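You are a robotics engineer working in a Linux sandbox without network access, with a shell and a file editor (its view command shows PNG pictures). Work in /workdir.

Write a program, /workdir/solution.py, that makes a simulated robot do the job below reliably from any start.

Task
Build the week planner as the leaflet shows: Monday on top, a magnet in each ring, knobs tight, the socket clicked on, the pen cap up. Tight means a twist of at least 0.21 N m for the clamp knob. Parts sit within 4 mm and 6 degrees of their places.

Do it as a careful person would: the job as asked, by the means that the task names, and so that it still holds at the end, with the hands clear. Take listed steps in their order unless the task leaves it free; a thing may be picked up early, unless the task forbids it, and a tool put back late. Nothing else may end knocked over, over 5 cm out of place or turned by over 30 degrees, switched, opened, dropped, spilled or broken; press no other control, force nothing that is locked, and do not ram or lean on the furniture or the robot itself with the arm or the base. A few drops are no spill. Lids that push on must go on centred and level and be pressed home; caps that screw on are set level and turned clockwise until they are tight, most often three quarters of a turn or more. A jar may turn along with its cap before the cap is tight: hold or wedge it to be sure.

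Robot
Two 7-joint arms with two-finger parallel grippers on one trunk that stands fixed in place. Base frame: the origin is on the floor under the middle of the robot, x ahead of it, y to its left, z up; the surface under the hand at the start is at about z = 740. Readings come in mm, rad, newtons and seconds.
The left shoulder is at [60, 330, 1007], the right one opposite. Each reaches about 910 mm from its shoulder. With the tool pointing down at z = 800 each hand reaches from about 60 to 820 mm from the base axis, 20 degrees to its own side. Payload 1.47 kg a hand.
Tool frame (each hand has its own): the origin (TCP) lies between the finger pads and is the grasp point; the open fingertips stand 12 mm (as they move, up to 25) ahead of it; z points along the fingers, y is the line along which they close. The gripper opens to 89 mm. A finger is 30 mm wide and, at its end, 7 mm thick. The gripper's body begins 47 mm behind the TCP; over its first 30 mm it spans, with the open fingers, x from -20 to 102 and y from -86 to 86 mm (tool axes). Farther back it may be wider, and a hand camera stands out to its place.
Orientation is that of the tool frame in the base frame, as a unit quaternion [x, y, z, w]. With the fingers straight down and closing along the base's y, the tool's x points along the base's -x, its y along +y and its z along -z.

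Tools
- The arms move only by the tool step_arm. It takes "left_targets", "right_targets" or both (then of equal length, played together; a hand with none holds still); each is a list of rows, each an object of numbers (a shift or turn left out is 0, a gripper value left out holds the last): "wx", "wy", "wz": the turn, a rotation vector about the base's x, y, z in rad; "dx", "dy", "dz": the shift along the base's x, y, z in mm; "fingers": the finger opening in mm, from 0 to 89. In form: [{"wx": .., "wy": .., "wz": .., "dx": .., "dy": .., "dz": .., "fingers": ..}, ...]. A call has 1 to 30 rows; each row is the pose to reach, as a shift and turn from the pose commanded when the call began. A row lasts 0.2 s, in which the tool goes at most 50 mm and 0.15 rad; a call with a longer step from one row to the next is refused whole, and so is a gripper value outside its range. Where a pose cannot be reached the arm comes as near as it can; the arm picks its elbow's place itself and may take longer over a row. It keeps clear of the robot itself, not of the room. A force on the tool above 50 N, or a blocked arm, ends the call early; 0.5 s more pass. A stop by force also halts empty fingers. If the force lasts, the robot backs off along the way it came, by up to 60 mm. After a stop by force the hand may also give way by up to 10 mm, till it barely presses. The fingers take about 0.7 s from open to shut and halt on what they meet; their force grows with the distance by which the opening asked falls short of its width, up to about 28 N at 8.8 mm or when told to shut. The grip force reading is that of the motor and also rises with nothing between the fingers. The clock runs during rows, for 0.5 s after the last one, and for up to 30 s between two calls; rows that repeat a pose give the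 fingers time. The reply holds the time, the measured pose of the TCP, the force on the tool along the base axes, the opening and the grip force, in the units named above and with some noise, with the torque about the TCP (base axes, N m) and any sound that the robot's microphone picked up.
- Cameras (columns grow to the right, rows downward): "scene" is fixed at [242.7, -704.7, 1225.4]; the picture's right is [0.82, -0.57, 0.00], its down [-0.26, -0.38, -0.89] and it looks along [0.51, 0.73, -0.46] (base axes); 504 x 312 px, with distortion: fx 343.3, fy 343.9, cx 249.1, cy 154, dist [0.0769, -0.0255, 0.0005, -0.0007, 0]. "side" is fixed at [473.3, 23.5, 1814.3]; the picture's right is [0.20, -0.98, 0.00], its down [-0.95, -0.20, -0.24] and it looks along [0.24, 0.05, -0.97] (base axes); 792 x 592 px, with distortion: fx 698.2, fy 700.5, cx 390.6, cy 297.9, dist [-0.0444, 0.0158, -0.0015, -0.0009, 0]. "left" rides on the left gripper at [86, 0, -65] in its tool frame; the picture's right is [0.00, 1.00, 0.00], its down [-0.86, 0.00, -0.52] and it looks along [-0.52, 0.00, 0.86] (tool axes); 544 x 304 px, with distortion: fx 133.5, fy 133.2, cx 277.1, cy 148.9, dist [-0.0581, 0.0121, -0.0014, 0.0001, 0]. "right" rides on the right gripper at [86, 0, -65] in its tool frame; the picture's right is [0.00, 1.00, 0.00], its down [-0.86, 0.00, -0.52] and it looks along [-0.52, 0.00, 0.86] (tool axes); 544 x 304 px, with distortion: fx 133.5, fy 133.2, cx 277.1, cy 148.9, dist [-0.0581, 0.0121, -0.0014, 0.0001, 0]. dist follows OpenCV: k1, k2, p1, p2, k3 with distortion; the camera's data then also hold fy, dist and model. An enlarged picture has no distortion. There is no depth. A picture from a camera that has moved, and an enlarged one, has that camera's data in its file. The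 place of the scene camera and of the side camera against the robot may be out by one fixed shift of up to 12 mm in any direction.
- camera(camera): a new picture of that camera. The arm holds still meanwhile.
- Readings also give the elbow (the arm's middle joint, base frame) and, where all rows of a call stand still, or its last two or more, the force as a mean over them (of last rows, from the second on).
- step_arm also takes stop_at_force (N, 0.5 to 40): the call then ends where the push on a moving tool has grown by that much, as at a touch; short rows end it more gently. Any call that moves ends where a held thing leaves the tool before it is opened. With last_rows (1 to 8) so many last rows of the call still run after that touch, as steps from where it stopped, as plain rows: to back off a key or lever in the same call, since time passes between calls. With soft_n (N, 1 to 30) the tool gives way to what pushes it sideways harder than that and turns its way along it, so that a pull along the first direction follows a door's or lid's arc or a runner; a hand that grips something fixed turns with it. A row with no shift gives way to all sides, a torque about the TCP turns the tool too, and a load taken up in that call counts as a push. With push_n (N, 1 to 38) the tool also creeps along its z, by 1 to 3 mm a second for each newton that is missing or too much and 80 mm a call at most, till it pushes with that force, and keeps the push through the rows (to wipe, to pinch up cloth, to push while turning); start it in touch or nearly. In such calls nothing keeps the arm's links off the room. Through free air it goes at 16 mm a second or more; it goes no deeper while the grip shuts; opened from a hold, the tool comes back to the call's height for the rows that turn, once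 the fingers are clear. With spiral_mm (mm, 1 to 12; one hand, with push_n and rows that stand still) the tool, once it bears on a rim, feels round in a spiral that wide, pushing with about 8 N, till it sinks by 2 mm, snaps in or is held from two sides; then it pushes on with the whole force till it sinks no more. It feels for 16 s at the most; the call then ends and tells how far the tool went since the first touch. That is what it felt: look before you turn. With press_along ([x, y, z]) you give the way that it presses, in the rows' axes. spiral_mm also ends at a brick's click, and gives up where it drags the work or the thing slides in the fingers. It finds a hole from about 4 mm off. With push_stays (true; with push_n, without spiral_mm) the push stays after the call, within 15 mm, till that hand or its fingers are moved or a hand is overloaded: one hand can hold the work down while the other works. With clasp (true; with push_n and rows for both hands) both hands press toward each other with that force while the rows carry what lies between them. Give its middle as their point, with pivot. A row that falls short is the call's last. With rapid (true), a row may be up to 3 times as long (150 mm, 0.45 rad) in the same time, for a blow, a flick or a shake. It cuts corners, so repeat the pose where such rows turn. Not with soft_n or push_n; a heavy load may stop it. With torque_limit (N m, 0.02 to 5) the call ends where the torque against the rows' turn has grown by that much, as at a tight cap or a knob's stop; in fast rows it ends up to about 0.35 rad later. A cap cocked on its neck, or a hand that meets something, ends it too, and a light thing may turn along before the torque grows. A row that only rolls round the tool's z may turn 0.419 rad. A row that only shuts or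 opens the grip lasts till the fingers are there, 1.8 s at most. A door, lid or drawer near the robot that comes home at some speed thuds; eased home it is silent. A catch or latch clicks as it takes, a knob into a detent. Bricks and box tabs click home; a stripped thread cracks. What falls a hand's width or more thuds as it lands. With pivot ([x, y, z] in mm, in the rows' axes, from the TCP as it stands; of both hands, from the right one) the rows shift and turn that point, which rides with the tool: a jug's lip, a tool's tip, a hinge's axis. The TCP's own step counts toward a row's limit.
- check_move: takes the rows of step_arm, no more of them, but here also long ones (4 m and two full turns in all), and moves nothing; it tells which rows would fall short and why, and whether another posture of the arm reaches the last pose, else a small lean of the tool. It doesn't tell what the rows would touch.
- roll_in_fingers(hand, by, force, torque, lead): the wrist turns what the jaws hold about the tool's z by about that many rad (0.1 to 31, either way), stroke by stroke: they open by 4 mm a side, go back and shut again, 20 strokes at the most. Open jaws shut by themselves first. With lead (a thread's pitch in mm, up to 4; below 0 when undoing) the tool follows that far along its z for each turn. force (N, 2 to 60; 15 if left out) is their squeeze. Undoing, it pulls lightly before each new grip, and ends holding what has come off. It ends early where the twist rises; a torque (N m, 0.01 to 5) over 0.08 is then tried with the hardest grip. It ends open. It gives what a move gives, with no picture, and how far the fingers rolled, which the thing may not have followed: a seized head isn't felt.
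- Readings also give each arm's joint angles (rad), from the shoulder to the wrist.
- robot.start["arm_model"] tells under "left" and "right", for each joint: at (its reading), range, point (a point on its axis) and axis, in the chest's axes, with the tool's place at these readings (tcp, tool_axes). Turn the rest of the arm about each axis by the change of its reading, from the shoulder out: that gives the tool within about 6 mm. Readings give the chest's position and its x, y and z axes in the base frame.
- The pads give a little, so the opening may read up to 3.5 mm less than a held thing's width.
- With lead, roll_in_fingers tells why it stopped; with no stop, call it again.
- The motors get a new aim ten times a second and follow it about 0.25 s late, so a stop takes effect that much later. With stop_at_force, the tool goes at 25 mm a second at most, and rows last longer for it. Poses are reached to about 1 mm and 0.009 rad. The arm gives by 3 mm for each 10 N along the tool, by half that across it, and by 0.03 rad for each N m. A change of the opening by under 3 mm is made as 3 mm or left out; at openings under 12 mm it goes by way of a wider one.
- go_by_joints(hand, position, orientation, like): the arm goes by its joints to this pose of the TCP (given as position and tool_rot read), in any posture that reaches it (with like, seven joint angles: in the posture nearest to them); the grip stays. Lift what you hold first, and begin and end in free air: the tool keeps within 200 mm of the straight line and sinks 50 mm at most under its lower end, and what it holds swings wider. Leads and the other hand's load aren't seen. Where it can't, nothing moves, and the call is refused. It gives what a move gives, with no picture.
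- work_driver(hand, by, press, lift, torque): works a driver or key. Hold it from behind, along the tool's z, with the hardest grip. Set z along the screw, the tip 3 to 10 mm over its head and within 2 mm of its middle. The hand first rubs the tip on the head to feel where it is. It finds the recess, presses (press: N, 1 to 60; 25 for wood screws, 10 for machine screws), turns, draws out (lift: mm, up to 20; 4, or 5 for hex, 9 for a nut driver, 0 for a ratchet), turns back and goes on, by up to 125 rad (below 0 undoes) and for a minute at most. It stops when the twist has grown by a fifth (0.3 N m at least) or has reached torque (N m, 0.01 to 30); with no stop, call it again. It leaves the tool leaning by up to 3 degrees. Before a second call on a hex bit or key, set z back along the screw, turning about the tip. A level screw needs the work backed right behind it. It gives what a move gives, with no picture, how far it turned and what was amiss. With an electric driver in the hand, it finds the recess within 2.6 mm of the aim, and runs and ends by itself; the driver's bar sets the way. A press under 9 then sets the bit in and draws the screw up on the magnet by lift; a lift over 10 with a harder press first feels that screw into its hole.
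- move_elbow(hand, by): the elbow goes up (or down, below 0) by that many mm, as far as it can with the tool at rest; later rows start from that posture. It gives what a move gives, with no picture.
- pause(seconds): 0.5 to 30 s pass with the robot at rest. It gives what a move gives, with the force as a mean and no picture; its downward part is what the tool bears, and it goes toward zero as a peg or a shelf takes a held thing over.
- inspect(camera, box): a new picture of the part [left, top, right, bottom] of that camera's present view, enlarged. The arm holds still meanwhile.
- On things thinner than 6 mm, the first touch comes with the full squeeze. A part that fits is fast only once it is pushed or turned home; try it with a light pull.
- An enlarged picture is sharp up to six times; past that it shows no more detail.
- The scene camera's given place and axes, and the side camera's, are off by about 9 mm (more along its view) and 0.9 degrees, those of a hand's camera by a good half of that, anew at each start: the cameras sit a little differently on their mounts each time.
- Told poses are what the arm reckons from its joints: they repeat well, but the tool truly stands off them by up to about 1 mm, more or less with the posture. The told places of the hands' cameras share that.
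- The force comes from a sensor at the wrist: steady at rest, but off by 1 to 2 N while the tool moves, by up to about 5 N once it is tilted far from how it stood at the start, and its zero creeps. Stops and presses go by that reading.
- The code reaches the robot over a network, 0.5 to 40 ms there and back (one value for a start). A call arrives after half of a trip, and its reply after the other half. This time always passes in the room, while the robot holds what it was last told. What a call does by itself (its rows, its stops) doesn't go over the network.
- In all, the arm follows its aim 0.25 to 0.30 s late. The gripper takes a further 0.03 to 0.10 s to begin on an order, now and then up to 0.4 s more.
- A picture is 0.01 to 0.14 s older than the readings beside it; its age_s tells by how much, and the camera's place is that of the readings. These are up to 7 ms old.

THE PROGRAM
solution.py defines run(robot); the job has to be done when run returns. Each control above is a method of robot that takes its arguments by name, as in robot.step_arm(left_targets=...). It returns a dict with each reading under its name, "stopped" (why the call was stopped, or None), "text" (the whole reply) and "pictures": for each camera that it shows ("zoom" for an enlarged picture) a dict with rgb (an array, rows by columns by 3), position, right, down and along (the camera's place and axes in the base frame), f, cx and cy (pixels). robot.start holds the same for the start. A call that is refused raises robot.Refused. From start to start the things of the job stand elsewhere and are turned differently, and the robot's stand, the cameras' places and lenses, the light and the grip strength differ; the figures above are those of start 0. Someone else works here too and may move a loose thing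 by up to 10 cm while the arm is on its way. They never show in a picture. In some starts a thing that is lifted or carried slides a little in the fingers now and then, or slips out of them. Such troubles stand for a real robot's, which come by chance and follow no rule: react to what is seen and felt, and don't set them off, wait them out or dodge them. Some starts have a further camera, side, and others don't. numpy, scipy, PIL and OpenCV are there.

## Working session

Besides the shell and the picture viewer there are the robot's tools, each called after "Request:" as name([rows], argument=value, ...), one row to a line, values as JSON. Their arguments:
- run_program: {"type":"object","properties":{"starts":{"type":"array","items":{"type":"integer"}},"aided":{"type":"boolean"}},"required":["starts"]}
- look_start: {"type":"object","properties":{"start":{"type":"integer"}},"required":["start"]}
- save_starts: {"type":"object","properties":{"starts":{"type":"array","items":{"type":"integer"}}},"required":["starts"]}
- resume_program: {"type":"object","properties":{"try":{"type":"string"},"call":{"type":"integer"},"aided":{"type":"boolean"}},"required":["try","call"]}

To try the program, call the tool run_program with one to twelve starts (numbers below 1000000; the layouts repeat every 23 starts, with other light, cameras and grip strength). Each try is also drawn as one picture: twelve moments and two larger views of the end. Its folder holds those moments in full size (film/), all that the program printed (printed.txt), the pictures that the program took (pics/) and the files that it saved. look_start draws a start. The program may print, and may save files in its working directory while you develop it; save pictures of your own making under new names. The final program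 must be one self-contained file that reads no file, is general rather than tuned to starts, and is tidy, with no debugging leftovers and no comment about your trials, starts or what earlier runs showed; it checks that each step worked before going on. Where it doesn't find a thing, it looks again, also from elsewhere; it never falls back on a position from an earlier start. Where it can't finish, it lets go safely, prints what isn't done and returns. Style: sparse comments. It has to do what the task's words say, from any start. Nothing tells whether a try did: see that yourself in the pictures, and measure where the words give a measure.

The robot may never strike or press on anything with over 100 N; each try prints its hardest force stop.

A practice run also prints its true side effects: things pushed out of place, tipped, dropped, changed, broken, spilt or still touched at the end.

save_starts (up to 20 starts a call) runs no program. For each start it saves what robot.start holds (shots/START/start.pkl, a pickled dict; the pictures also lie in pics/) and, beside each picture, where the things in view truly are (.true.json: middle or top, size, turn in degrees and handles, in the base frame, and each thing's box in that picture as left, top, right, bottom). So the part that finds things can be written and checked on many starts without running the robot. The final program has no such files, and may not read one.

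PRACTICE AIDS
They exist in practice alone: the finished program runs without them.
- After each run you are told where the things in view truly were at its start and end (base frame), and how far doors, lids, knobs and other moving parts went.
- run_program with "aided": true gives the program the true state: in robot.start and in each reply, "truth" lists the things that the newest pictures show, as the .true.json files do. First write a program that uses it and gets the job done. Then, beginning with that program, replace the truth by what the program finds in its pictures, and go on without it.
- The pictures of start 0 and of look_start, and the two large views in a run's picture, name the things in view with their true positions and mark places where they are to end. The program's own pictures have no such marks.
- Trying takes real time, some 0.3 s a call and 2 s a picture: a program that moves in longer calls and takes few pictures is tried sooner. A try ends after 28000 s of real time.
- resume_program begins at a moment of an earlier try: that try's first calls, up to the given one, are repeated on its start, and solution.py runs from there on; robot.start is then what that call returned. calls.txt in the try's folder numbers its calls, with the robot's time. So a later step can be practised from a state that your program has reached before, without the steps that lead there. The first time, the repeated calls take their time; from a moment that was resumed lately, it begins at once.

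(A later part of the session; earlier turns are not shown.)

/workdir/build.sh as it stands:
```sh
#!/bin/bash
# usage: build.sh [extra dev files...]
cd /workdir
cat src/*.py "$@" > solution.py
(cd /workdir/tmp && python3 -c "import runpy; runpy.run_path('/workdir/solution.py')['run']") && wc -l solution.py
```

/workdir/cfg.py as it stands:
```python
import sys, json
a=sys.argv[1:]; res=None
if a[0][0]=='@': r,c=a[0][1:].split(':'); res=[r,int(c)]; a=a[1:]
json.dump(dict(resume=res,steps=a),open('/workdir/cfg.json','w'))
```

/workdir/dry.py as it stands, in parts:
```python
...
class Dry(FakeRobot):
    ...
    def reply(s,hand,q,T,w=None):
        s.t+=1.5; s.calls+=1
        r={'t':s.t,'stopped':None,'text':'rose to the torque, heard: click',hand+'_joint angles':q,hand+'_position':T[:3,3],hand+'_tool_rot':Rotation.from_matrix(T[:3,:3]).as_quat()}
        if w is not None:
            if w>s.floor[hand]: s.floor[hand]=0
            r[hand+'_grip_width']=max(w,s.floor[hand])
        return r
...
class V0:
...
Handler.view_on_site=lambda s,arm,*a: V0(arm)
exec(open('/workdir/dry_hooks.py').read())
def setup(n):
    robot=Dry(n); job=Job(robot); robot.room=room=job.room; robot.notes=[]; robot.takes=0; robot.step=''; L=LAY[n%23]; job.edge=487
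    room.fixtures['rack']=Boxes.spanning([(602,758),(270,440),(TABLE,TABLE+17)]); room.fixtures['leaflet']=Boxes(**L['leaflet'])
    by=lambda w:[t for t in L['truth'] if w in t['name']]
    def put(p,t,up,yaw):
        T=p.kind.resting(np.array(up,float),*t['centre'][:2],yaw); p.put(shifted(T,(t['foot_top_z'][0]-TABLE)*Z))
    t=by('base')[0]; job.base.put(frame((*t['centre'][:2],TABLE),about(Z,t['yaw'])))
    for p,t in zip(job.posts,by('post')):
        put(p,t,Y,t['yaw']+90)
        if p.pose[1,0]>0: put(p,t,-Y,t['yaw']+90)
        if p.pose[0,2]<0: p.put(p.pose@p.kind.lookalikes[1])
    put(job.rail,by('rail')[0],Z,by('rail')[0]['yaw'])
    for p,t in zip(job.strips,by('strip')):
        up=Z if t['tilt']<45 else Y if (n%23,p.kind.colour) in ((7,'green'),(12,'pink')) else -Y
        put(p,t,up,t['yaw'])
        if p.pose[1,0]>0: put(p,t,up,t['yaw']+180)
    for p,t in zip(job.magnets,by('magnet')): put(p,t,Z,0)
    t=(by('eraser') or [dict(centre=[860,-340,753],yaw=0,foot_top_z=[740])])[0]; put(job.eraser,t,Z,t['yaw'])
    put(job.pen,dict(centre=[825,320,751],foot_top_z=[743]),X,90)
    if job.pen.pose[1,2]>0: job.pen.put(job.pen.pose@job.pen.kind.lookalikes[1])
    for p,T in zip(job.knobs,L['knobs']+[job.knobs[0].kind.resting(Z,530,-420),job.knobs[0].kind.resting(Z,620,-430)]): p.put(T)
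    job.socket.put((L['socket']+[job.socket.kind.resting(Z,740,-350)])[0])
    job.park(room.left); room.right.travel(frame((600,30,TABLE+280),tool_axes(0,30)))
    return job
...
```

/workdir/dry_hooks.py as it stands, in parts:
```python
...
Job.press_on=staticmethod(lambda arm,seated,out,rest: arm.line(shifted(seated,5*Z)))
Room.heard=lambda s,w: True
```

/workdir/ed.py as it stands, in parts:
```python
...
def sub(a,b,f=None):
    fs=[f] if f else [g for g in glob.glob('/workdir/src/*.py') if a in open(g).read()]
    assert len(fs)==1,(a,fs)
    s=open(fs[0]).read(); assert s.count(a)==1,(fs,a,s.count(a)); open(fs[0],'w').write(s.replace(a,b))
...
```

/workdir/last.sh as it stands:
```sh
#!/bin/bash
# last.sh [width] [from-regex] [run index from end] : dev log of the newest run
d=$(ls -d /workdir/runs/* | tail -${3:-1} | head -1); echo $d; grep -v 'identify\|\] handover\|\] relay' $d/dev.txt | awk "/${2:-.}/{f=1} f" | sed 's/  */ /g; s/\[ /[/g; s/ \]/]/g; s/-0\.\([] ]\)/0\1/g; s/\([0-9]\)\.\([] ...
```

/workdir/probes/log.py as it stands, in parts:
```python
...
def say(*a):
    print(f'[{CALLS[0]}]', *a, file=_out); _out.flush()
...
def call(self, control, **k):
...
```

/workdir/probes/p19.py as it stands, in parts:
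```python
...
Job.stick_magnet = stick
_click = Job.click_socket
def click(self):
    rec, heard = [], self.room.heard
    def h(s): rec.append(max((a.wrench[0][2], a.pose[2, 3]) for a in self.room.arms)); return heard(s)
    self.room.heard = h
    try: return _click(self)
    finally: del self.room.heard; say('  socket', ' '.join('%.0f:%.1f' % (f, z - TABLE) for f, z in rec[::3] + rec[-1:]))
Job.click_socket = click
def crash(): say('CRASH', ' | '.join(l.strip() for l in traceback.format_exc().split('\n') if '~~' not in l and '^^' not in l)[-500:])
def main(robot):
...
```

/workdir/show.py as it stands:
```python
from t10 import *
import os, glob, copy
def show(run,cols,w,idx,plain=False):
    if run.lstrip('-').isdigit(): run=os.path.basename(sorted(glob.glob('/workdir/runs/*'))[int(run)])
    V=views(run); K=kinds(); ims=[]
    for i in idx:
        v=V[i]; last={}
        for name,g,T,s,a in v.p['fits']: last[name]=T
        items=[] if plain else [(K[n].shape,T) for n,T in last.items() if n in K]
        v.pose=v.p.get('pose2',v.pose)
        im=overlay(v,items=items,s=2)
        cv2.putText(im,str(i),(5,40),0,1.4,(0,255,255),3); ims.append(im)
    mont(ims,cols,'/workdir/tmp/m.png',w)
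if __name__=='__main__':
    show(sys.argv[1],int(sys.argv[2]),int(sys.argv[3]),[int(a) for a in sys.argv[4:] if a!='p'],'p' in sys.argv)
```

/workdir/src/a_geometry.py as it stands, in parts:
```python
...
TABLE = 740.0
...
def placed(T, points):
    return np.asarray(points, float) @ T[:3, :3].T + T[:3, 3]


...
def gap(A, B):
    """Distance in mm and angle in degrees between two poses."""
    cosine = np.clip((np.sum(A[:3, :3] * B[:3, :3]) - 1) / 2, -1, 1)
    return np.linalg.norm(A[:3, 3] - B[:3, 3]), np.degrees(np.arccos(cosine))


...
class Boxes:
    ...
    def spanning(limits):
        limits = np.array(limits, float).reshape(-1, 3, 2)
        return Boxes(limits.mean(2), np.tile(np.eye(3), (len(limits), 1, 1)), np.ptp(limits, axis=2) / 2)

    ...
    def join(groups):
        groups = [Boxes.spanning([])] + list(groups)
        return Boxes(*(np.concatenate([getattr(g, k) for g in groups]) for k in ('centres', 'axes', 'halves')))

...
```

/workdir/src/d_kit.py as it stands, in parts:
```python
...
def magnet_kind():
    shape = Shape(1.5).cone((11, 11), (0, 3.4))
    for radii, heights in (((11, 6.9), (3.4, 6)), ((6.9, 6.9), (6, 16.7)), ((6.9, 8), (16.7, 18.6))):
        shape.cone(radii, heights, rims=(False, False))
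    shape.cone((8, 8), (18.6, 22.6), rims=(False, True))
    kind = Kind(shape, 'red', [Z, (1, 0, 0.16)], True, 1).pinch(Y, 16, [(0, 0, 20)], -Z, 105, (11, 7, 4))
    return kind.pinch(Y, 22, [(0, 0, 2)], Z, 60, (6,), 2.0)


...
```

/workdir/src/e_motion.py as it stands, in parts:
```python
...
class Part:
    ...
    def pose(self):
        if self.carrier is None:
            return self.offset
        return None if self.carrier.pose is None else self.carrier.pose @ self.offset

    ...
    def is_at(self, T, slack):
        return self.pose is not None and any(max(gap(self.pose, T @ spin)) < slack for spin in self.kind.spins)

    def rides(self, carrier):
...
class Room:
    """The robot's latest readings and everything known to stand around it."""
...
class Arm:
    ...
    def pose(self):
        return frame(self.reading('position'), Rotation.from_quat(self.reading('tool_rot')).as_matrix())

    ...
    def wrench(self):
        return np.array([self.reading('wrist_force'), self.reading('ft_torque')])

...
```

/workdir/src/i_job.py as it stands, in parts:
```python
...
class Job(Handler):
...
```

```bash
cd /workdir && cat probes/log.py; cat ed.py; nproc; free -g; df -h /workdir | tail -1
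```

```text
import pickle, os, time, traceback
LOG = []
_out = open('dev.txt', 'w')
np.set_printoptions(suppress=True, linewidth=200, precision=2, legacy='1.25')
CALLS = [0]
def say(*a):
    print(f'[{CALLS[0]}]', *a, file=_out); _out.flush()
def xyz(T): return np.r_[T[:3,3],np.degrees(turn_vector(T[:3,:3]))]
_call = Room.call
def call(self, control, **k):
    try: r = _call(self, control, **k)
    except Trouble as e:
        say('REFUSED', control, {a: np.round(b, 2) for a, b in k.items() if a in ('position', 'like')}, self.readings.get(k.get('hand', 'left') + '_joint angles'), str(e)[:200]); CALLS[0] += 1; raise
    CALLS[0] += 1
    if r.get('truth') and control == 'inspect': TRUTH['things'] = r['truth']['things'] if isinstance(r['truth'], dict) else r['truth']
    extra = [l for l in r['text'].split('\n') if not l.startswith(('t:', 'left_', 'right_', 'chest', 'left joints', 'right joints')) and 'joints allow' not in l and 'stops so far' not in l] if control not in ('inspect', 'camera') else []
    if (r.get('stopped') or extra) and not (len(extra) == 1 and 'as much as was asked' in extra[0]): say('  ~', control, ' | '.join(extra).replace('the force on the tool changed by as much as was asked; the commanded pose now lies on the row\'s line, as far along as the tool got', 'TOUCH')[:300])
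    return r
Room.call = call
_picture = Arm.picture
def picture(self, points=None, least=91):
    v = _picture(self, points, least); v.index = len(LOG)
    LOG.append(dict(rgb=v.rgb, f=v.f, cx=v.centre[0], cy=v.centre[1], pose=v.pose, tool=self.pose, hand=self.hand, w=self.width, tag=TAG[0], mount=self.mount, white=self.white, call=CALLS[0], fits=[], view=v))
    return v
Arm.picture = picture
_sighting = Sighting.__init__
def sighting(self, kind, guess, views, sigma, *a, **k):
    _sighting(self, kind, guess, views, sigma, *a, **k)
    if not QUIET[0]:
        name = NAMES.get(id(kind))
        for v in views: LOG[v.index]['fits'].append((name, guess, self.pose, sigma, a))
        say('  see', name, [v.index for v in views], 'q %.2f s %.2f n %d mm %.2f' % (self.quality, self.fit.score, self.fit.count, self.mismatch), 'd', placed(self.pose, kind.shape.middle) - placed(guess, kind.shape.middle), np.degrees(turn_vector(self.pose[:3,:3] @ guess[:3,:3].T)))
Sighting.__init__ = sighting
QUIET, NAMES, TAG = [False], {}, ['']
_identify = Handler.identify
def identify(self, parts, former, views):
    QUIET[0] = True; t0 = time.time()
    lost = [p for p in parts if p.pose is None]
    try: return _identify(self, parts, former, views)
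    finally:
        QUIET[0] = False
        say('found', views[0].index, views[-1].index, round(time.time() - t0, 1), '; '.join(f'{p.name[:4]} ' + ('MISSING' if p.pose is None else str(p.centre.round().astype(int))) for p in lost))
Handler.identify = identify
_gone = Handler.gone
def gone(self, part, views):
    QUIET[0] = True
    try: return _gone(self, part, views)
    finally: QUIET[0] = False
Handler.gone = gone
def traced(cls, name, show):
    f = getattr(cls, name)
    def g(self, *a, **k):
        t0 = time.time(); r = f(self, *a, **k); say(name, show(self, r, *a), '%.1fs' % (time.time() - t0)); return r
    setattr(cls, name, g)
def pose_words(T):
    z = T[:3, 2]; return f'{T[:3,3].round().astype(int)} z{z.round(2)} x{T[:3,0].round(1)}'
def leg_words(legs): return ' + '.join(f'{l.take.arm.hand} c{l.cost:.1f} h{l.take.hold.tool[:3,3].round()} o{l.take.opening} {pose_words(l.take.pose @ l.take.grasp)} -> {pose_words(l.leave.pose @ l.leave.grasp)}' for l in legs) or 'NONE'
traced(Planner, 'relay', lambda s, r, *a: s.part.name + ' ' + leg_words(r)); traced(Planner, 'handover', lambda s, r, *a: s.part.name + ' ' + leg_words(r))
_take = Handler.take
def take(self, part, leg):
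    say('TAKE', part.name, leg_words([leg])); _take(self, part, leg); say('  held', leg.take.arm.width, truly(part))
Handler.take = take
TRUTH = {}
def truly(part):
    word = part.name.split()[-1]
    things = [t for t in TRUTH.get('things', []) if word in t['name']]
    if not things or part.pose is None: return ''
    mid = np.array([0, 0, 20.]) if word == 'base' else part.shape.middle
    c = placed(part.pose, mid); t = min(things, key=lambda t: np.linalg.norm(t['centre'] - c))
    return f"true{(t['centre'] - c).round(1)} y{t['yaw']:.0f} t{t['tilt']}"
_lower = Handler.lower
def lower(part, goal, *a, **k):
    arm = part.carrier; _line = arm.line; rec = []
    def line(T, *a, **k):
        s = _line(T, *a, **k); rec.append((xyz(inverse(goal) @ part.pose), arm.wrench)); return s
    arm.line = line
    try: return _lower(part, goal, *a, **k)
    finally:
        del arm.line
        rest = rec[0][1]; W = np.array([(w - rest).ravel() for _, w in rec[1:]])
        say('  lower end', rec[-1][0].round(1), 'F', W[-1].round(1), 'steps', len(rec), 'maxlat %.1f maxT %.2f' % (np.abs(W[:, :2]).max(), np.abs(W[:, 3:]).max()), 'Fz', ' '.join('%.0f:%.0f' % (p[2], (w[0] - rest[0]) @ goal[:3, 2]) for p, w in rec[2:] if abs((w[0] - rest[0]) @ goal[:3, 2]) > 1))
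Handler.lower = staticmethod(lower)
_line_up = Handler.line_up
def line_up(self, part, seat):
    r = _line_up(self, part, seat); say('  lined', r, truly(part), 'base', truly(self.base)); return r
Handler.line_up = line_up
_confirm = Handler.confirm
def confirm(self, arm, part):
    try: return _confirm(self, arm, part)
    finally: say('  CONFIRM', part.name, truly(part), 'base', truly(self.base))
Handler.confirm = confirm
_fit = Fit.__init__
def fit(self, shots, guess, sigma, *a, **k):
    _fit(self, shots, guess, sigma, *a, **k)
    if shots[0][0].spacing == 2.5:
        v = shots[0][1]; c = k.get('pivot'); c = guess[:3, 3] if c is None else c
        LOG[v.index]['built'] = (vars(shots[0][0]), self.pose)
        say('  site', v.index, 'q %.2f n %d' % (self.score, self.count), 'd', placed(self.pose @ inverse(guess), c) - c, np.degrees(turn_vector(self.pose[:3,:3] @ guess[:3,:3].T)), 'eye', v.eye.round())
Fit.__init__ = fit
_trouble = Trouble.__init__
def trouble(self, *a): _trouble(self, *a); say('TROUBLE', str(self)[:150])
Trouble.__init__ = trouble
def save():
    for p in LOG: v = p.pop('view'); p['blockers'] = vars(v.blockers); p['pose2'] = v.pose
    for p in LOG:
        if 'built' in p: p['built'] = ({k: v for k, v in p['built'][0].items() if k not in ('boxes', 'rows')}, p['built'][1])
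    for p in LOG: p['rgb'] = cv2.imencode('.jpg', np.ascontiguousarray(p['rgb']), [cv2.IMWRITE_JPEG_QUALITY, 97, cv2.IMWRITE_JPEG_SAMPLING_FACTOR, cv2.IMWRITE_JPEG_SAMPLING_FACTOR_444])[1].tobytes()
    pickle.dump(LOG, open('log.pkl', 'wb'))
def cube(c, r): return np.array(c) + r * np.array(list(itertools.product((-1, 1), repeat=3)))
def plain(job, v):
    if isinstance(v, Part): return ('@part', job.room.parts.index(v))
    if isinstance(v, Arm): return ('@arm', v.hand)
    if isinstance(v, Boxes): return ('@boxes', vars(v))
    if isinstance(v, Hold): return ('@hold', vars(v))
    if isinstance(v, dict): return {k: plain(job, x) for k, x in v.items()}
    if isinstance(v, list): return [plain(job, x) for x in v]
    return v
def live(job, v):
    if isinstance(v, tuple) and len(v) == 2 and isinstance(v[0], str) and v[0][0] == '@':
        return job.room.parts[v[1]] if v[0] == '@part' else getattr(job.room, v[1]) if v[0] == '@arm' else Hold(**v[1]) if v[0] == '@hold' else Boxes(**v[1])
    if isinstance(v, dict): return {k: live(job, x) for k, x in v.items()}
    if isinstance(v, list): return [live(job, x) for x in v]
    return v
def state(job):
    drop = ('room', 'robot', 'kind', 'shape', 'chain', 'lens', 'readings', 'arms', 'steps', 'attempt')
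    return [(o, {k: v for k, v in vars(o).items() if k not in drop}) for o in [job, job.room, *job.room.arms, *job.room.parts]]
def checkpoint(job, name):
    st = {k: v for k, v in START[0].items() if k != 'truth'}; st['pictures'] = {h: dict(st['pictures'][h], rgb=np.zeros(st['pictures'][h]['rgb'].shape[:2] + (0,))) for h in ('left', 'right')}
    pickle.dump((CALLS[0], st, {k: v for k, v in job.room.readings.items() if k not in ('pictures', 'truth')}, [plain(job, d) for o, d in state(job)]), open(f'ck_{CALLS[0]}.pkl', 'wb'))
    pass
START, T0 = [None], time.time()
def make_job(robot, resume=None):
    if resume:
        CALLS[0], st, readings, states = pickle.load(open(f'/workdir/runs/{resume[0]}/ck_{resume[1]}.pkl', 'rb'))
        class Shim:
            start = st
            def __getattr__(s, n): return getattr(robot, n)
        job = Job(Shim()); START[0] = st
        job.room.readings.update(readings); job.room.readings.update(robot.start)
        for (o, _), d in zip(state(job), states): vars(o).update(live(job, d))
    else:
        job = Job(robot); START[0] = robot.start
    NAMES.update({id(p.kind): i for i, p in enumerate(job.room.parts)}); NAMES.update({id(p.kind): p.name.split()[-1] if 'strip' not in p.name else p.kind.colour for p in job.room.parts})
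    return job
src_run = run
def run(robot):
    try: main(robot)
    except Exception: say('CRASH', ' | '.join(l.strip() for l in traceback.format_exc().split('\n') if '~~' not in l and '^^' not in l)[-700:]); print('crash')
    finally: save()
import glob
def sub(a,b,f=None):
    fs=[f] if f else [g for g in glob.glob('/workdir/src/*.py') if a in open(g).read()]
    assert len(fs)==1,(a,fs)
    s=open(fs[0]).read(); assert s.count(a)==1,(fs,a,s.count(a)); open(fs[0],'w').write(s.replace(a,b))
def span(a,b,new):
    """replace from the start of a up to the start of b (b=None: end of file)"""
    fs=[g for g in glob.glob('/workdir/src/*.py') if a in open(g).read()]; assert len(fs)==1,(a,fs)
    s=open(fs[0]).read(); assert s.count(a)==1,(a,s.count(a)); i=s.index(a); j=len(s) if b is None else s.index(b,i+1); open(fs[0],'w').write(s[:i]+new+s[j:])
2
               total        used        free      shared  buff/cache   available
Mem:               3           0           3           0           0           3
Swap:              0           0           0
/dev/vda        252G  2.5G   79G   4% /
```

```bash
cd /workdir && python3 - <<'E'
from ed import *
sub("(1, 0, 0.16)","(1, 0, -0.16)")
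sub("""        return self.pose is not None and any(max(gap(self.pose, T @ spin)) < slack for spin in self.kind.spins)
""","""        if self.pose is None:
            return False
        points = self.shape.corners * (Z if self.kind.round else 1)
        return min(np.abs(placed(self.pose, points) - placed(T @ spin, points)).max() for spin in self.kind.spins) < slack
""")
s=open('probes/p19.py').read()
i=s.index("_click = Job"); j=s.index("def crash")
s=s[:i]+'''_click = Job.click_socket
def click(self):
    rec = []
    def c(*a, **k): r = Room.call(self.room, *a, **k); rec.append(max((a.wrench[0][2], a.pose[2, 3]) for a in self.room.arms)); return r
    self.room.call = c
    try: return _click(self)
    finally: del self.room.call; say('  socket', self.room.snaps, ' '.join('%.0f:%.1f' % (f, z - TABLE) for f, z in rec if f > 3))
Job.click_socket = click
'''+s[j:]
open('probes/p19.py','w').write(s)
s=open('dry_hooks.py').read().replace("Room.heard=lambda s,w: True\n","Handler.view_of=lambda s,arm,*a: V0(arm)\n")
open('dry_hooks.py','w').write(s)
s=open('dry.py').read().replace("'rose to the torque, heard: click'","'rose to the torque\\nheard: snap'")
s=s.replace("Boxes.spanning([(602,758),(270,440),(TABLE,TABLE+17)])","Boxes.spanning([[(602,758),y,(TABLE,TABLE+z)] for y,z in (((270,440),4),((270,290),17),((420,440),17))])")
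open('dry.py','w').write(s)
E
./build.sh probes/log.py probes/p19.py && ./d2.sh 3 8 7 0; grep -h -i 'heard' runs/*/dev.txt | sed 's/^\[[0-9]*\]//' | cut -c1-110 | sort | uniq -c | sort -rn | head
```

```text
2254 solution.py
8 [632.  28.] 1:3 2:2 11:2 18:2 501 33s
  drag True [785. 372. 743.] [718. 572. 743.] 0.4s
3 [624.  52.] 1:5 2:2 6:2 11:2 18:2 555 41s
  drag True [787. 340. 743.] [731. 580. 743.] 0.7s
7 [624.  20.] 1:3 2:2 6:2 7:2 11:2 18:2 543 37s
0 [624.  36.] 1:4 2:2 11:2 18:2 521 30s
      2    ~ step_arm heard: thud
      2    ~ go_by_joints heard: thud, thud, thud, thud
      2    ~ go_by_joints heard: thud, thud, thud
      2    ~ go_by_joints heard: thud | stopped (right hand): the held thing left the tool; the commanded pose is now 
      2    ~ go_by_joints heard: thud
      1    ~ step_arm heard: snap
      1    ~ roll_in_fingers heard: thud | fingers rolled: 5.236 | strokes: 3 | stopped: the grip shut on nothing
      1    ~ roll_in_fingers heard: thud | fingers rolled: 0.698 | strokes: 1 | stopped: the grip shut on nothing
      1    ~ go_by_joints heard: thud, thud
```

```bash
cd /workdir && python3 cfg.py "whole()"
```

```text
(no output)
```

Request:
run_program(starts=[7,0], aided=true)

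```text
start 7: the program ran to its end; ended at 762 s after 636 calls; force stops 0; side effects: planner mon is still touched; picture: runs/042_start7/film.png
truly, at the start (base frame, mm): planner base middle [699.0, 53.0, 760.0], turned -115.0 degrees; grooved post middle [714.0, -154.0, 751.0], turned -82.0 degrees; grooved post middle [696.0, -228.0, 751.0], turned -89.0 degrees; head rail middle [666.0, -284.0, 750.0], turned 4.0 degrees; day strip middle [729.0, 360.0, 759.0], turned -90.0 degrees; pin magnet middle [559.0, 146.0, 751.0], turned -70.0 degrees; day strip middle [553.0, 373.0, 755.0], turned -90.0 degrees; pin magnet middle [531.0, 94.0, 751.0], turned -107.0 degrees; day strip middle [787.0, 340.0, 743.0], turned -91.0 degrees; pin magnet middle [531.0, 46.0, 751.0], turned -88.0 degrees; day strip middle [573.0, 353.0, 743.0], turned -90.0 degrees; pin magnet middle [555.0, -9.0, 751.0], turned -87.0 degrees; day strip middle [671.0, 333.0, 759.0], turned -105.0 degrees; pin magnet middle [535.0, -97.0, 751.0], turned -76.0 degrees; planner pen middle [825.0, 320.0, 751.0], turned -180.0 degrees; mini eraser middle [879.0, -278.0, 753.0], turned -8.0 degrees
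truly, at the end (base frame, mm): planner base middle [625.0, 20.0, 760.0], turned -90.0 degrees; grooved post middle [645.0, -94.0, 856.0], turned 90.0 degrees; grooved post middle [645.0, 135.0, 856.0], turned -90.0 degrees; head rail middle [666.0, -284.0, 750.0], turned 4.0 degrees; day strip middle [645.0, 20.0, 795.0], turned -90.0 degrees; pin magnet middle [523.0, 219.0, 752.0], turned -85.0 degrees; day strip middle [646.0, 20.0, 825.0], turned -90.0 degrees; pin magnet middle [531.0, 94.0, 751.0], turned -107.0 degrees; day strip middle [645.0, 21.0, 855.0], turned -90.0 degrees; pin magnet middle [531.0, 46.0, 751.0], turned -88.0 degrees; day strip middle [645.0, 21.0, 885.0], turned -90.0 degrees; pin magnet middle [563.0, -179.0, 752.0], turned -72.0 degrees; day strip middle [410.0, 520.0, 980.0], turned -180.0 degrees; pin magnet middle [535.0, -97.0, 751.0], turned -76.0 degrees; planner pen middle [825.0, 320.0, 751.0], turned -180.0 degrees; mini eraser middle [879.0, -278.0, 753.0], turned -8.0 degrees
Stopped, as there is no room to put the Monday strip down. Not done: the Monday strip, the head rail, the right knob, the left knob, finding the rings, the Monday magnet, the Tuesday magnet, the Wednesday magnet, the Thursday magnet, the Friday magnet, the eraser, the socket, the pen.

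start 0: the program ran to its end; ended at 1452 s after 1068 calls; force stops 0; side effects: none; picture: runs/042_start0/film.png
truly, at the start (base frame, mm): planner base middle [698.0, 77.0, 760.0], turned -81.0 degrees; grooved post middle [729.0, -130.0, 751.0], turned -76.0 degrees; grooved post middle [659.0, -221.0, 751.0], turned -94.0 degrees; head rail middle [656.0, -276.0, 750.0], turned -3.0 degrees; day strip middle [716.0, 355.0, 759.0], turned -90.0 degrees; pin magnet middle [548.0, 205.0, 751.0], turned -91.0 degrees; day strip middle [537.0, 368.0, 755.0], turned -92.0 degrees; pin magnet middle [584.0, 122.0, 751.0], turned -78.0 degrees; day strip middle [758.0, 366.0, 759.0], turned -84.0 degrees; pin magnet middle [530.0, 45.0, 751.0], turned -82.0 degrees; day strip middle [609.0, 347.0, 759.0], turned -74.0 degrees; pin magnet middle [587.0, 61.0, 751.0], turned -53.0 degrees; day strip middle [665.0, 370.0, 759.0], turned -90.0 degrees; pin magnet middle [557.0, -29.0, 751.0], turned -122.0 degrees; planner pen middle [825.0, 320.0, 751.0], turned -180.0 degrees; mini eraser middle [911.0, -341.0, 753.0], turned -33.0 degrees
truly, at the end (base frame, mm): planner base middle [624.0, 35.0, 760.0], turned -90.0 degrees; grooved post middle [644.0, -80.0, 856.0], turned 90.0 degrees; grooved post middle [644.0, 150.0, 856.0], turned -91.0 degrees; head rail middle [644.0, 34.0, 944.0], turned 90.0 degrees; day strip middle [644.0, 35.0, 795.0], turned -90.0 degrees; pin magnet middle [629.0, 36.0, 885.0], turned -90.0 degrees; day strip middle [644.0, 36.0, 825.0], turned -90.0 degrees; pin magnet middle [948.0, -482.0, 751.0], turned 81.0 degrees; day strip middle [644.0, 36.0, 855.0], turned -90.0 degrees; pin magnet middle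 [629.0, -1.0, 918.0], turned 90.0 degrees; day strip middle [644.0, 36.0, 885.0], turned -90.0 degrees; pin magnet middle [629.0, 71.0, 825.0], turned -90.0 degrees; day strip middle [644.0, 35.0, 915.0], turned -90.0 degrees; pin magnet middle [629.0, -36.0, 857.0], turned 90.0 degrees; planner pen middle [825.0, 320.0, 751.0], turned -180.0 degrees; mini eraser middle [911.0, -341.0, 753.0], turned -33.0 degrees
Stopped, as the magnet is out of reach. Not done: the Friday magnet, the eraser, the socket, the pen.
```

```bash
cd /workdir; ./last.sh 260 'STEP 8' 1 | head -60; ./last.sh 220 'STEP 10' 2 | grep -v ' see \| site '
```

```text
/workdir/runs/042_start7
[570] STEP 8 the Monday strip t 672 real 523
[570] TAKE Monday strip left c4.2 h[-4 0 40] o26 [670 336 783] z[-0.07 -0.25 -0.97] x[-0.3 -0.9 0.3] -> [646 25 940] z[0 -0.26 -0.97] x[0 -1 0.3]
[580] see yellow [103] q 0.92 s 0.92 n 145 mm 0.30 d [2.49 1.41 0.15] [0.02 -0.01 -0.08]
[584] see yellow [104] q 0.86 s 0.86 n 98 mm 0.30 d [0.07 -0.43 0.12] [0.05 -0.03 0.01]
[586] see yellow [105] q 0.86 s 0.86 n 98 mm 0.30 d [-0.04 -0.06 0.01] [0.02 0 0.02]
[586] see yellow [105] q 0.87 s 0.87 n 101 mm 0.30 d [-0.36 -1.25 0.2] [1.54 -0.43 0.02]
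[586] held 6.0 true[0.1 -0.4 -0.4] y-105 t0
[587] ~ go_by_joints stopped (left hand): the held thing left the tool; the commanded pose is now the measured one
[587] TROUBLE the left arm was stopped on its way
[601] found 106 111 1.8 Mond [673 350 747]
[601] TAKE Monday strip left c5.1 h[-35 23 15] o50 [678 385 770] z[0 0 -1] x[0.1 1 0] -> [590 28 922] z[0.61 -0.69 -0.4] x[-0.1 0.5 -0.9]
[607] see yellow [112] q 0.64 s 0.64 n 131 mm 0.13 d [0.83 -3.84 1.87] [-0.01 0 -0.19]
[611] see yellow [113] q 0.21 s 0.21 n 115 mm 0.30 d [0.45 -0.42 0.33] [-0.12 -0.04 0.29]
[613] see yellow [114] q 0.24 s 0.24 n 143 mm 0.00 d [0.26 -0.15 0.27] [-0.05 -0.08 0.04]
[613] see yellow [114] q 0.81 s 0.81 n 131 mm 0.00 d [-0.54 1.64 8.75] [-0.38 0.22 -0.47]
[613] held 30.0 true[0.6 -0.3 0.1] y-98 t90
[619] see yellow [115] q 0.13 s 0.25 n 128 mm 0.00 d [-0.12 0.02 -0.01] [0.05 0.06 0]
[619] see yellow [115] q 0.28 s 0.51 n 133 mm 0.00 d [3.75 -2.58 -6.36] [4.61 3.51 1.46]
[619] TAKE Monday strip right c4.7 h[23 0 38] o26 [590 -28 958] z[0.65 0.72 -0.24] x[-0.4 0.1 -0.9] -> [646 -3 938] z[0 0.5 -0.87] x[0 0.9 0.5]
[623] see yellow [116] q 0.05 s 0.11 n 130 mm 0.30 d [-0.04 0.08 0.1] [0.13 0.09 0.04]
[623] see yellow [116] q 0.05 s 0.10 n 130 mm 0.30 d [0.27 -0.31 -0.18] [0 -0.01 0.01]
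[626] TROUBLE something is in the way of the Monday strip
[626] TROUBLE there is no room to put the Monday strip down
[626] TROUBLE there is no room to put the Monday strip down
[636] END t 762 real 584
/workdir/runs/042_start0
[555] STEP 10 the right knob t 614 real 480
[555] TAKE knob right c4.3 h[0 0 27] o50 [566 -368 767] z[0 0 -1] x[1 0 0] -> [643 -86 980] z[0 0 -1] x[0.3 -1 0]
[568] held 28.9 
[579] lined True base true[0.2 1 0] y-90 t0
[595] lower end [0.2 -0.2 7.5 0.1 0.1 0] F [0.3 0 4.5 0 0 0] steps 15 maxlat 0.7 maxT 0.07 Fz 8:4 8:5
[603] ~ roll_in_fingers fingers rolled: 8.5 | strokes: 4
[605] ~ roll_in_fingers fingers rolled: 8.5 | strokes: 5
[607] ~ roll_in_fingers fingers rolled: 8.5 | strokes: 4
[609] ~ roll_in_fingers fingers rolled: 8.5 | strokes: 4
[611] ~ roll_in_fingers fingers rolled: 3.526 | strokes: 4 | stopped: the twist at the wrist rose to the torque asked for
[614] CONFIRM knob base true[0.2 1 0] y-90 t0
[614] STEP 11 the left knob t 842 real 711
[614] TAKE knob right c6.7 h[7 0 32] o50 [628 -380 772] z[0.25 -0.07 -0.97] x[0.9 -0.3 0.3] -> [539 254 772] z[0.13 0.22 -0.97] x[0.5 0.8 0.3]
[625] held 29.6 
[636] TAKE knob left c3.7 h[0 0 27] o50 [542 260 767] z[0 0 -1] x[-0.3 -1 0] -> [644 153 980] z[0 0 -1] x[0.3 -1 0]
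[650] held 29.6 
[660] lined True base true[0.2 1 0] y-90 t0
[678] lower end [0.5 0.8 3.9 0.3 -0.1 0.3] F [0 1.3 5.9 0.1 0 0] steps 17 maxlat 1.3 maxT 0.07 Fz 4:2 4:3 4:5 4:6
[685] ~ roll_in_fingers fingers rolled: 8.5 | strokes: 5
[687] ~ roll_in_fingers fingers rolled: 8.5 | strokes: 4
[689] ~ roll_in_fingers fingers rolled: 8.5 | strokes: 4
[691] ~ roll_in_fingers fingers rolled: 8.5 | strokes: 5
[693] ~ roll_in_fingers fingers rolled: 3.77 | strokes: 4 | stopped: the twist at the wrist rose to the torque asked for
[696] CONFIRM knob base true[0.2 1 0] y-90 t0
[696] STEP 12 finding the rings t 1098 real 1004
[702] STEP 13 the Monday magnet t 1106 real 1009
[702] TAKE magnet left c3.7 h[3 0 33] o36 [526 46 773] z[0.25 -0.07 -0.97] x[0.9 -0.3 0.3] -> [608 -1 918] z[0.97 0 -0.26] x[-0.3 0 -1]
[714] held 15.2 true[0.6 -0.3 -0.9] y-83 t0
[755] press_on T9.0 f2.8 T3.0 f2.4 T2.2 [1.2 -0.5 5.6] [-2.4 -0.3 0.1]
[805] press_on T0.7 f1.9 T2.7 T2.6 T2.3 f2.2 T3.0 f2.1 T2.0 [3.5 -0.2 5.1] [-1.4 0.3 -0.3]
[808] MAGNET [-11.9 -1 3] tilt 90 yaw 90
[808] STEP 14 the Tuesday magnet t 1199 real 1132
[808] TAKE magnet left c3.7 h[0 0 33] o36 [548 205 774] z[0 0 -1] x[-0.9 -0.5 0] -> [607 36 885] z[1 0 0] x[0 0 -1]
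[819] held 15.2 true[-0.1 0.3 0] y-91 t0
[862] press_on T10.1 f2.9 T2.6 f3.5 T3.8 [1.7 -0.5 5.1] [-2.3 -0.6 -0.1]
[865] MAGNET [-11 -0.5 -0.1] tilt 90 yaw 90
[865] STEP 15 the Wednesday magnet t 1249 real 1177
[865] TAKE magnet left c3.8 h[-3 0 33] o36 [560 -157 773] z[0.18 -0.18 -0.97] x[0.7 -0.7 0.3] -> [608 -37 858] z[0.97 0 -0.26] x[-0.3 0 -1]
[876] held 15.2 true[0.4 -0.8 0.3] y-92 t0
[920] press_on T10.3 f2.5 T3.3 f2.3 T2.3 [2.7 0.1 5.1] [-2.3 0 0.1]
[923] MAGNET [-10.7 -1 2] tilt 90 yaw 90
[923] STEP 16 the Thursday magnet t 1300 real 1229
[923] TAKE magnet right c3.9 h[3 0 33] o36 [524 -323 773] z[-0.07 0.25 -0.97] x[0.3 -0.9 -0.3] -> [608 71 829] z[0.97 0 -0.26] x[0.3 0 1]
[936] held 15.2 true[-0.2 -1.1 -0.3] y-158 t0
[968] press_on T9.3 T1.3 T0.7 [0.4 0.2 -0.6] [-1.1 -0.4 -2.1]
[971] MAGNET [-12.1 -1.5 -0.1] tilt 90 yaw 90
[971] STEP 17 the Friday magnet t 1347 real 1275
[971] TAKE magnet right c4.8 h[-9 0 35] o36 [694 -337 775] z[0.48 -0.13 -0.87] x[-0.8 0.2 -0.5] -> [606 -1 804] z[0.87 0 -0.5] x[0.5 0 0.9]
[983] held 15.2 true[-1.5 0 0.2] y-123 t0
[984] ~ go_by_joints heard: thud | stopped (right hand): the held thing left the tool; the commanded pose is now the measured one
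[984] TROUBLE the right arm was stopped on its way
[997] found 136 141 1.7 magn [949 -481 751]
[997] TROUBLE the magnet is out of reach
[1015] found 142 147 1.7 magn [949 -481 751]
[1015] TROUBLE the magnet is out of reach
[1032] found 148 153 1.8 magn [949 -481 751]
[1032] TROUBLE the magnet is out of reach
[1048] found 154 159 1.7 magn [949 -481 751]
[1048] TROUBLE the magnet is out of reach
[1064] found 160 165 1.6 magn [949 -481 751]
[1064] TROUBLE the magnet is out of reach
[1068] END t 1452 real 1347
```

```bash
cd /workdir && ls runs/042_start0 | head -40 | tr '\n' ' '; sed -n '978,988p' runs/042_start0/calls.txt | cut -c1-330; echo; sed -n '584,590p' runs/042_start7/calls.txt | cut -c1-330; cat src/g_plan.py; grep -n 'MARGIN\|JOINT_WEIGHTS =' src/*.py | head -3
```

```text
calls.txt ck_104.pkl ck_173.pkl ck_226.pkl ck_287.pkl ck_32.pkl ck_349.pkl ck_403.pkl ck_456.pkl ck_506.pkl ck_555.pkl ck_614.pkl ck_696.pkl ck_702.pkl ck_808.pkl ck_865.pkl ck_923.pkl ck_971.pkl dev.txt film film.png log.pkl pics printed.txt solution.py 978 1358.5 s step_arm
979 1360.7 s step_arm
980 1361.8 s step_arm
981 1361.8 s inspect
982 1363.0 s step_arm
983 1363.0 s inspect
984 1365.6 s go_by_joints
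985 1367.3 s go_by_joints
986 1368.5 s step_arm
987 1368.5 s inspect
988 1368.5 s inspect

584 693.1 s inspect
585 694.3 s step_arm
586 694.3 s inspect
587 696.0 s go_by_joints
588 698.1 s go_by_joints
589 700.2 s go_by_joints
590 701.6 s step_arm


# ---------------------------------------------------------------- planning how to hold things

HOVER = 60.0


def backed(tool, distance=HOVER):
    return shifted(tool, -distance * tool[:3, 2])


class Spot:
    """Where a part is met: the poses that serve equally, the straight way out and the holds that suit."""

    def __init__(self, poses, lift=45 * Z, suits=lambda hold: True, loose=False):
        self.poses, self.lift, self.suits, self.loose, self.known = poses, lift, suits, loose, {}

    def way_out(self, tool):
        """Where the empty hand goes: back along its fingers, or up out of a deep seat."""
        return shifted(tool, self.lift) if np.linalg.norm(self.lift) > 62 and tool[2, 2] < -0.8 else backed(tool)


class Berth:
    """One arm's way to take or leave a part at a spot with one hold."""

    def __init__(self, arm, hold, spot, pose, grasp, opening, postures, costs):
        self.arm, self.hold, self.spot, self.pose, self.grasp, self.opening = arm, hold, spot, pose, grasp, opening
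        self.postures, self.costs, self.cost = postures, costs, costs.min() + hold.cost / 2


class Leg:
    """A carry by one arm from one berth to another."""

    def __init__(self, take, leave):
        costs = (take.costs[:, None] + leave.costs + effort(take.postures[:, None], leave.postures)
                 + 0.5 * effort(take.postures, take.arm.joints)[:, None])
        self.take, self.leave, self.cost = take, leave, costs.min() + take.hold.cost
        self.like = take.postures[costs.min(1).argmin()]


def total_cost(legs):
    return sum(leg.cost for leg in legs)


class Planner:
    """Finds holds, and stops on the way, with which a part gets from where it is to where it belongs."""

    def __init__(self, room, part, ignore=()):
        self.room, self.part = room, part
        self.holds = sorted(part.kind.holds, key=lambda hold: hold.cost)
        skip = [other for other in room.parts if other is part or other.rides(part) or other in ignore]
        self.obstacles = Boxes.join([*room.fixtures.values(), room.boxes(skip)])

    def opening(self, hold, tool, spot):
        """The widest opening with which the hand comes and goes untouched, and the room that it has."""
        shut = gripper_boxes(hold.width)
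        if any(shut.at(shifted(tool, spot.lift * s)).clearance(self.obstacles, 5) < 1 for s in (0, 0.3, 0.6, 1)):
            return None, 0
        for spare in (20, 13, 8):
            opening = min(hold.width + spare, 89)
            hand = gripper_boxes(opening)
            way = (spot.way_out(tool) - tool)[:3, 3]
            room = min(hand.at(shifted(tool, s * way)).clearance(self.obstacles, 9) for s in (0, 0.2, 0.5, 1))
            if room > 1 + spare / 8:
                return opening, min(room, spare / 2)
        return None, 0

    def berth(self, arm, hold, spot):
        """The cheapest way for this arm to meet the part at the spot with this hold, if there is any."""
        if (arm, hold) not in spot.known:
            grasps = [hold.tool, *hold.leans * spot.loose] if spot.suits(hold) else []
            found = (self.berth_with(arm, hold, spot, grasp) for grasp in grasps)
            spot.known[arm, hold] = next(filter(None, found), None)
        return spot.known[arm, hold]

    def berth_with(self, arm, hold, spot, grasp):
        tools = [pose @ grasp for pose in spot.poses]
        stretch = np.array([np.linalg.norm(backed(tool, 247)[:3, 3] - arm.chain.points[1]) for tool in tools])
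        found, tried = [], 0
        for i in np.argsort(np.abs(stretch - 470)):
            tool = tools[i]
            if stretch[i] > 715 or tool[2, 2] > 0.3 or len(found) > 2 or tried > 5:
                continue
            opening, room = self.opening(hold, tool, spot)
            if opening is not None:
                tried += 1
                postures, costs = arm.postures([tool, shifted(tool, spot.lift), spot.way_out(tool)], self.obstacles, 10)
                if len(costs):
                    costs += 2 / (room + 1) + (grasp is not hold.tool)
                    found.append(Berth(arm, hold, spot, spot.poses[i], grasp, opening, postures, costs))
        return min(found, key=lambda berth: berth.cost, default=None)

    def berths(self, spot, limit=30):
        """For each arm, the berths at the spot with the best holds."""
        return [berth for arm in self.room.arms
                for berth in itertools.islice(filter(None, (self.berth(arm, h, spot) for h in self.holds)), limit)]

    def direct(self, start, end, choices=None, enough=6):
        """The cheapest single carry from start to end, as a list of one leg or none."""
        found = []
        first, second = (start, end) if len(start.poses) < len(end.poses) else (end, start)
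        for hold, arm in choices or itertools.product(self.holds, self.room.arms):
            if len(found) >= enough and hold.cost > found[-1].take.hold.cost + 0.01 or len(found) >= 3 * enough:
                break
            if end.suits(hold) and self.berth(arm, hold, first) and self.berth(arm, hold, second):
                found.append(Leg(self.berth(arm, hold, start), self.berth(arm, hold, end)))
        return sorted(found, key=lambda leg: leg.cost)[:1]

    def relay(self, start, stops, end):
        """Two carries, with a new hold taken at one of the stops."""
        choices = [[(b.hold, b.arm) for b in sorted(self.berths(spot), key=lambda b: b.hold.cost)] for spot in (start, end)]
        found = []
        for stop in stops if all(choices) else ():
            legs = self.direct(start, stop, choices[0], 3)
            legs += self.direct(stop, end, choices[1], 3) if legs else []
            found += [legs] * (len(legs) == 2)
            if len(found) >= 4:
                break
        return min(found, key=total_cost, default=[])

    def handover(self, start, end):
        """Two carries, with the part passed from hand to hand."""
        pairs = [(a, b) for a in self.berths(start) for b in self.berths(end) if a.arm is not b.arm]
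        found = []
        for a, b in sorted(pairs, key=lambda pair: pair[0].cost + pair[1].cost):
            tools = [a.hold.tool, b.hold.tool]
            hands = [Boxes.join(gripper_boxes(c.hold.width + 20).at(backed(c.hold.tool, s)) for s in (0, HOVER)) for c in (a, b)]
            span = backed(tools[0], 200)[:3, 3] - backed(tools[1], 200)[:3, 3]
            if np.linalg.norm(span) < 220 or hands[0].clearance(hands[1]) < 16:
                continue
            middle = (tools[0][:3, 3] + tools[1][:3, 3]) / 2
            for ahead, at in (((0.5, 0, -1), (590, 0, TABLE + 170)), ((1, 0, -0.5), (590, 0, TABLE + 200)),
                              ((0.5, 0, -1), (520, 0, TABLE + 290)), ((1, 0, -0.5), (580, 0, TABLE + 340))):
                R = Rotation.align_vectors([a.arm.side * Y, unit(np.array(ahead, float))],
                                           [unit(span), tools[0][:3, 2] + tools[1][:3, 2]])[0].as_matrix()
                spot = Spot([frame(at - R @ middle, R)], 0 * Z)
                if self.part.shape.boxes.at(spot.poses[0]).clearance(self.obstacles) > 25:
                    give, take = self.berth(a.arm, a.hold, spot), self.berth(b.arm, b.hold, spot)
                    if give and take:
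                        found.append([Leg(a, give), Leg(take, b)])
                        break
            if len(found) >= 6:
                break
        return min(found, key=total_cost, default=[])
src/a_geometry.py:11:MARGIN = 22.0
src/a_geometry.py:12:JOINT_WEIGHTS = np.array([1, 1, 0.8, 0.8, 0.55, 0.6, 0.35])
src/e_motion.py:147:        slack = [min(hand.at(T).clearance(obstacles), MARGIN) - 4 for T in ends]
```

```bash
cd /workdir && python3 show.py 042_start7 3 520 106 112 113 114 115 116 && echo ok
```

```text
ok
```

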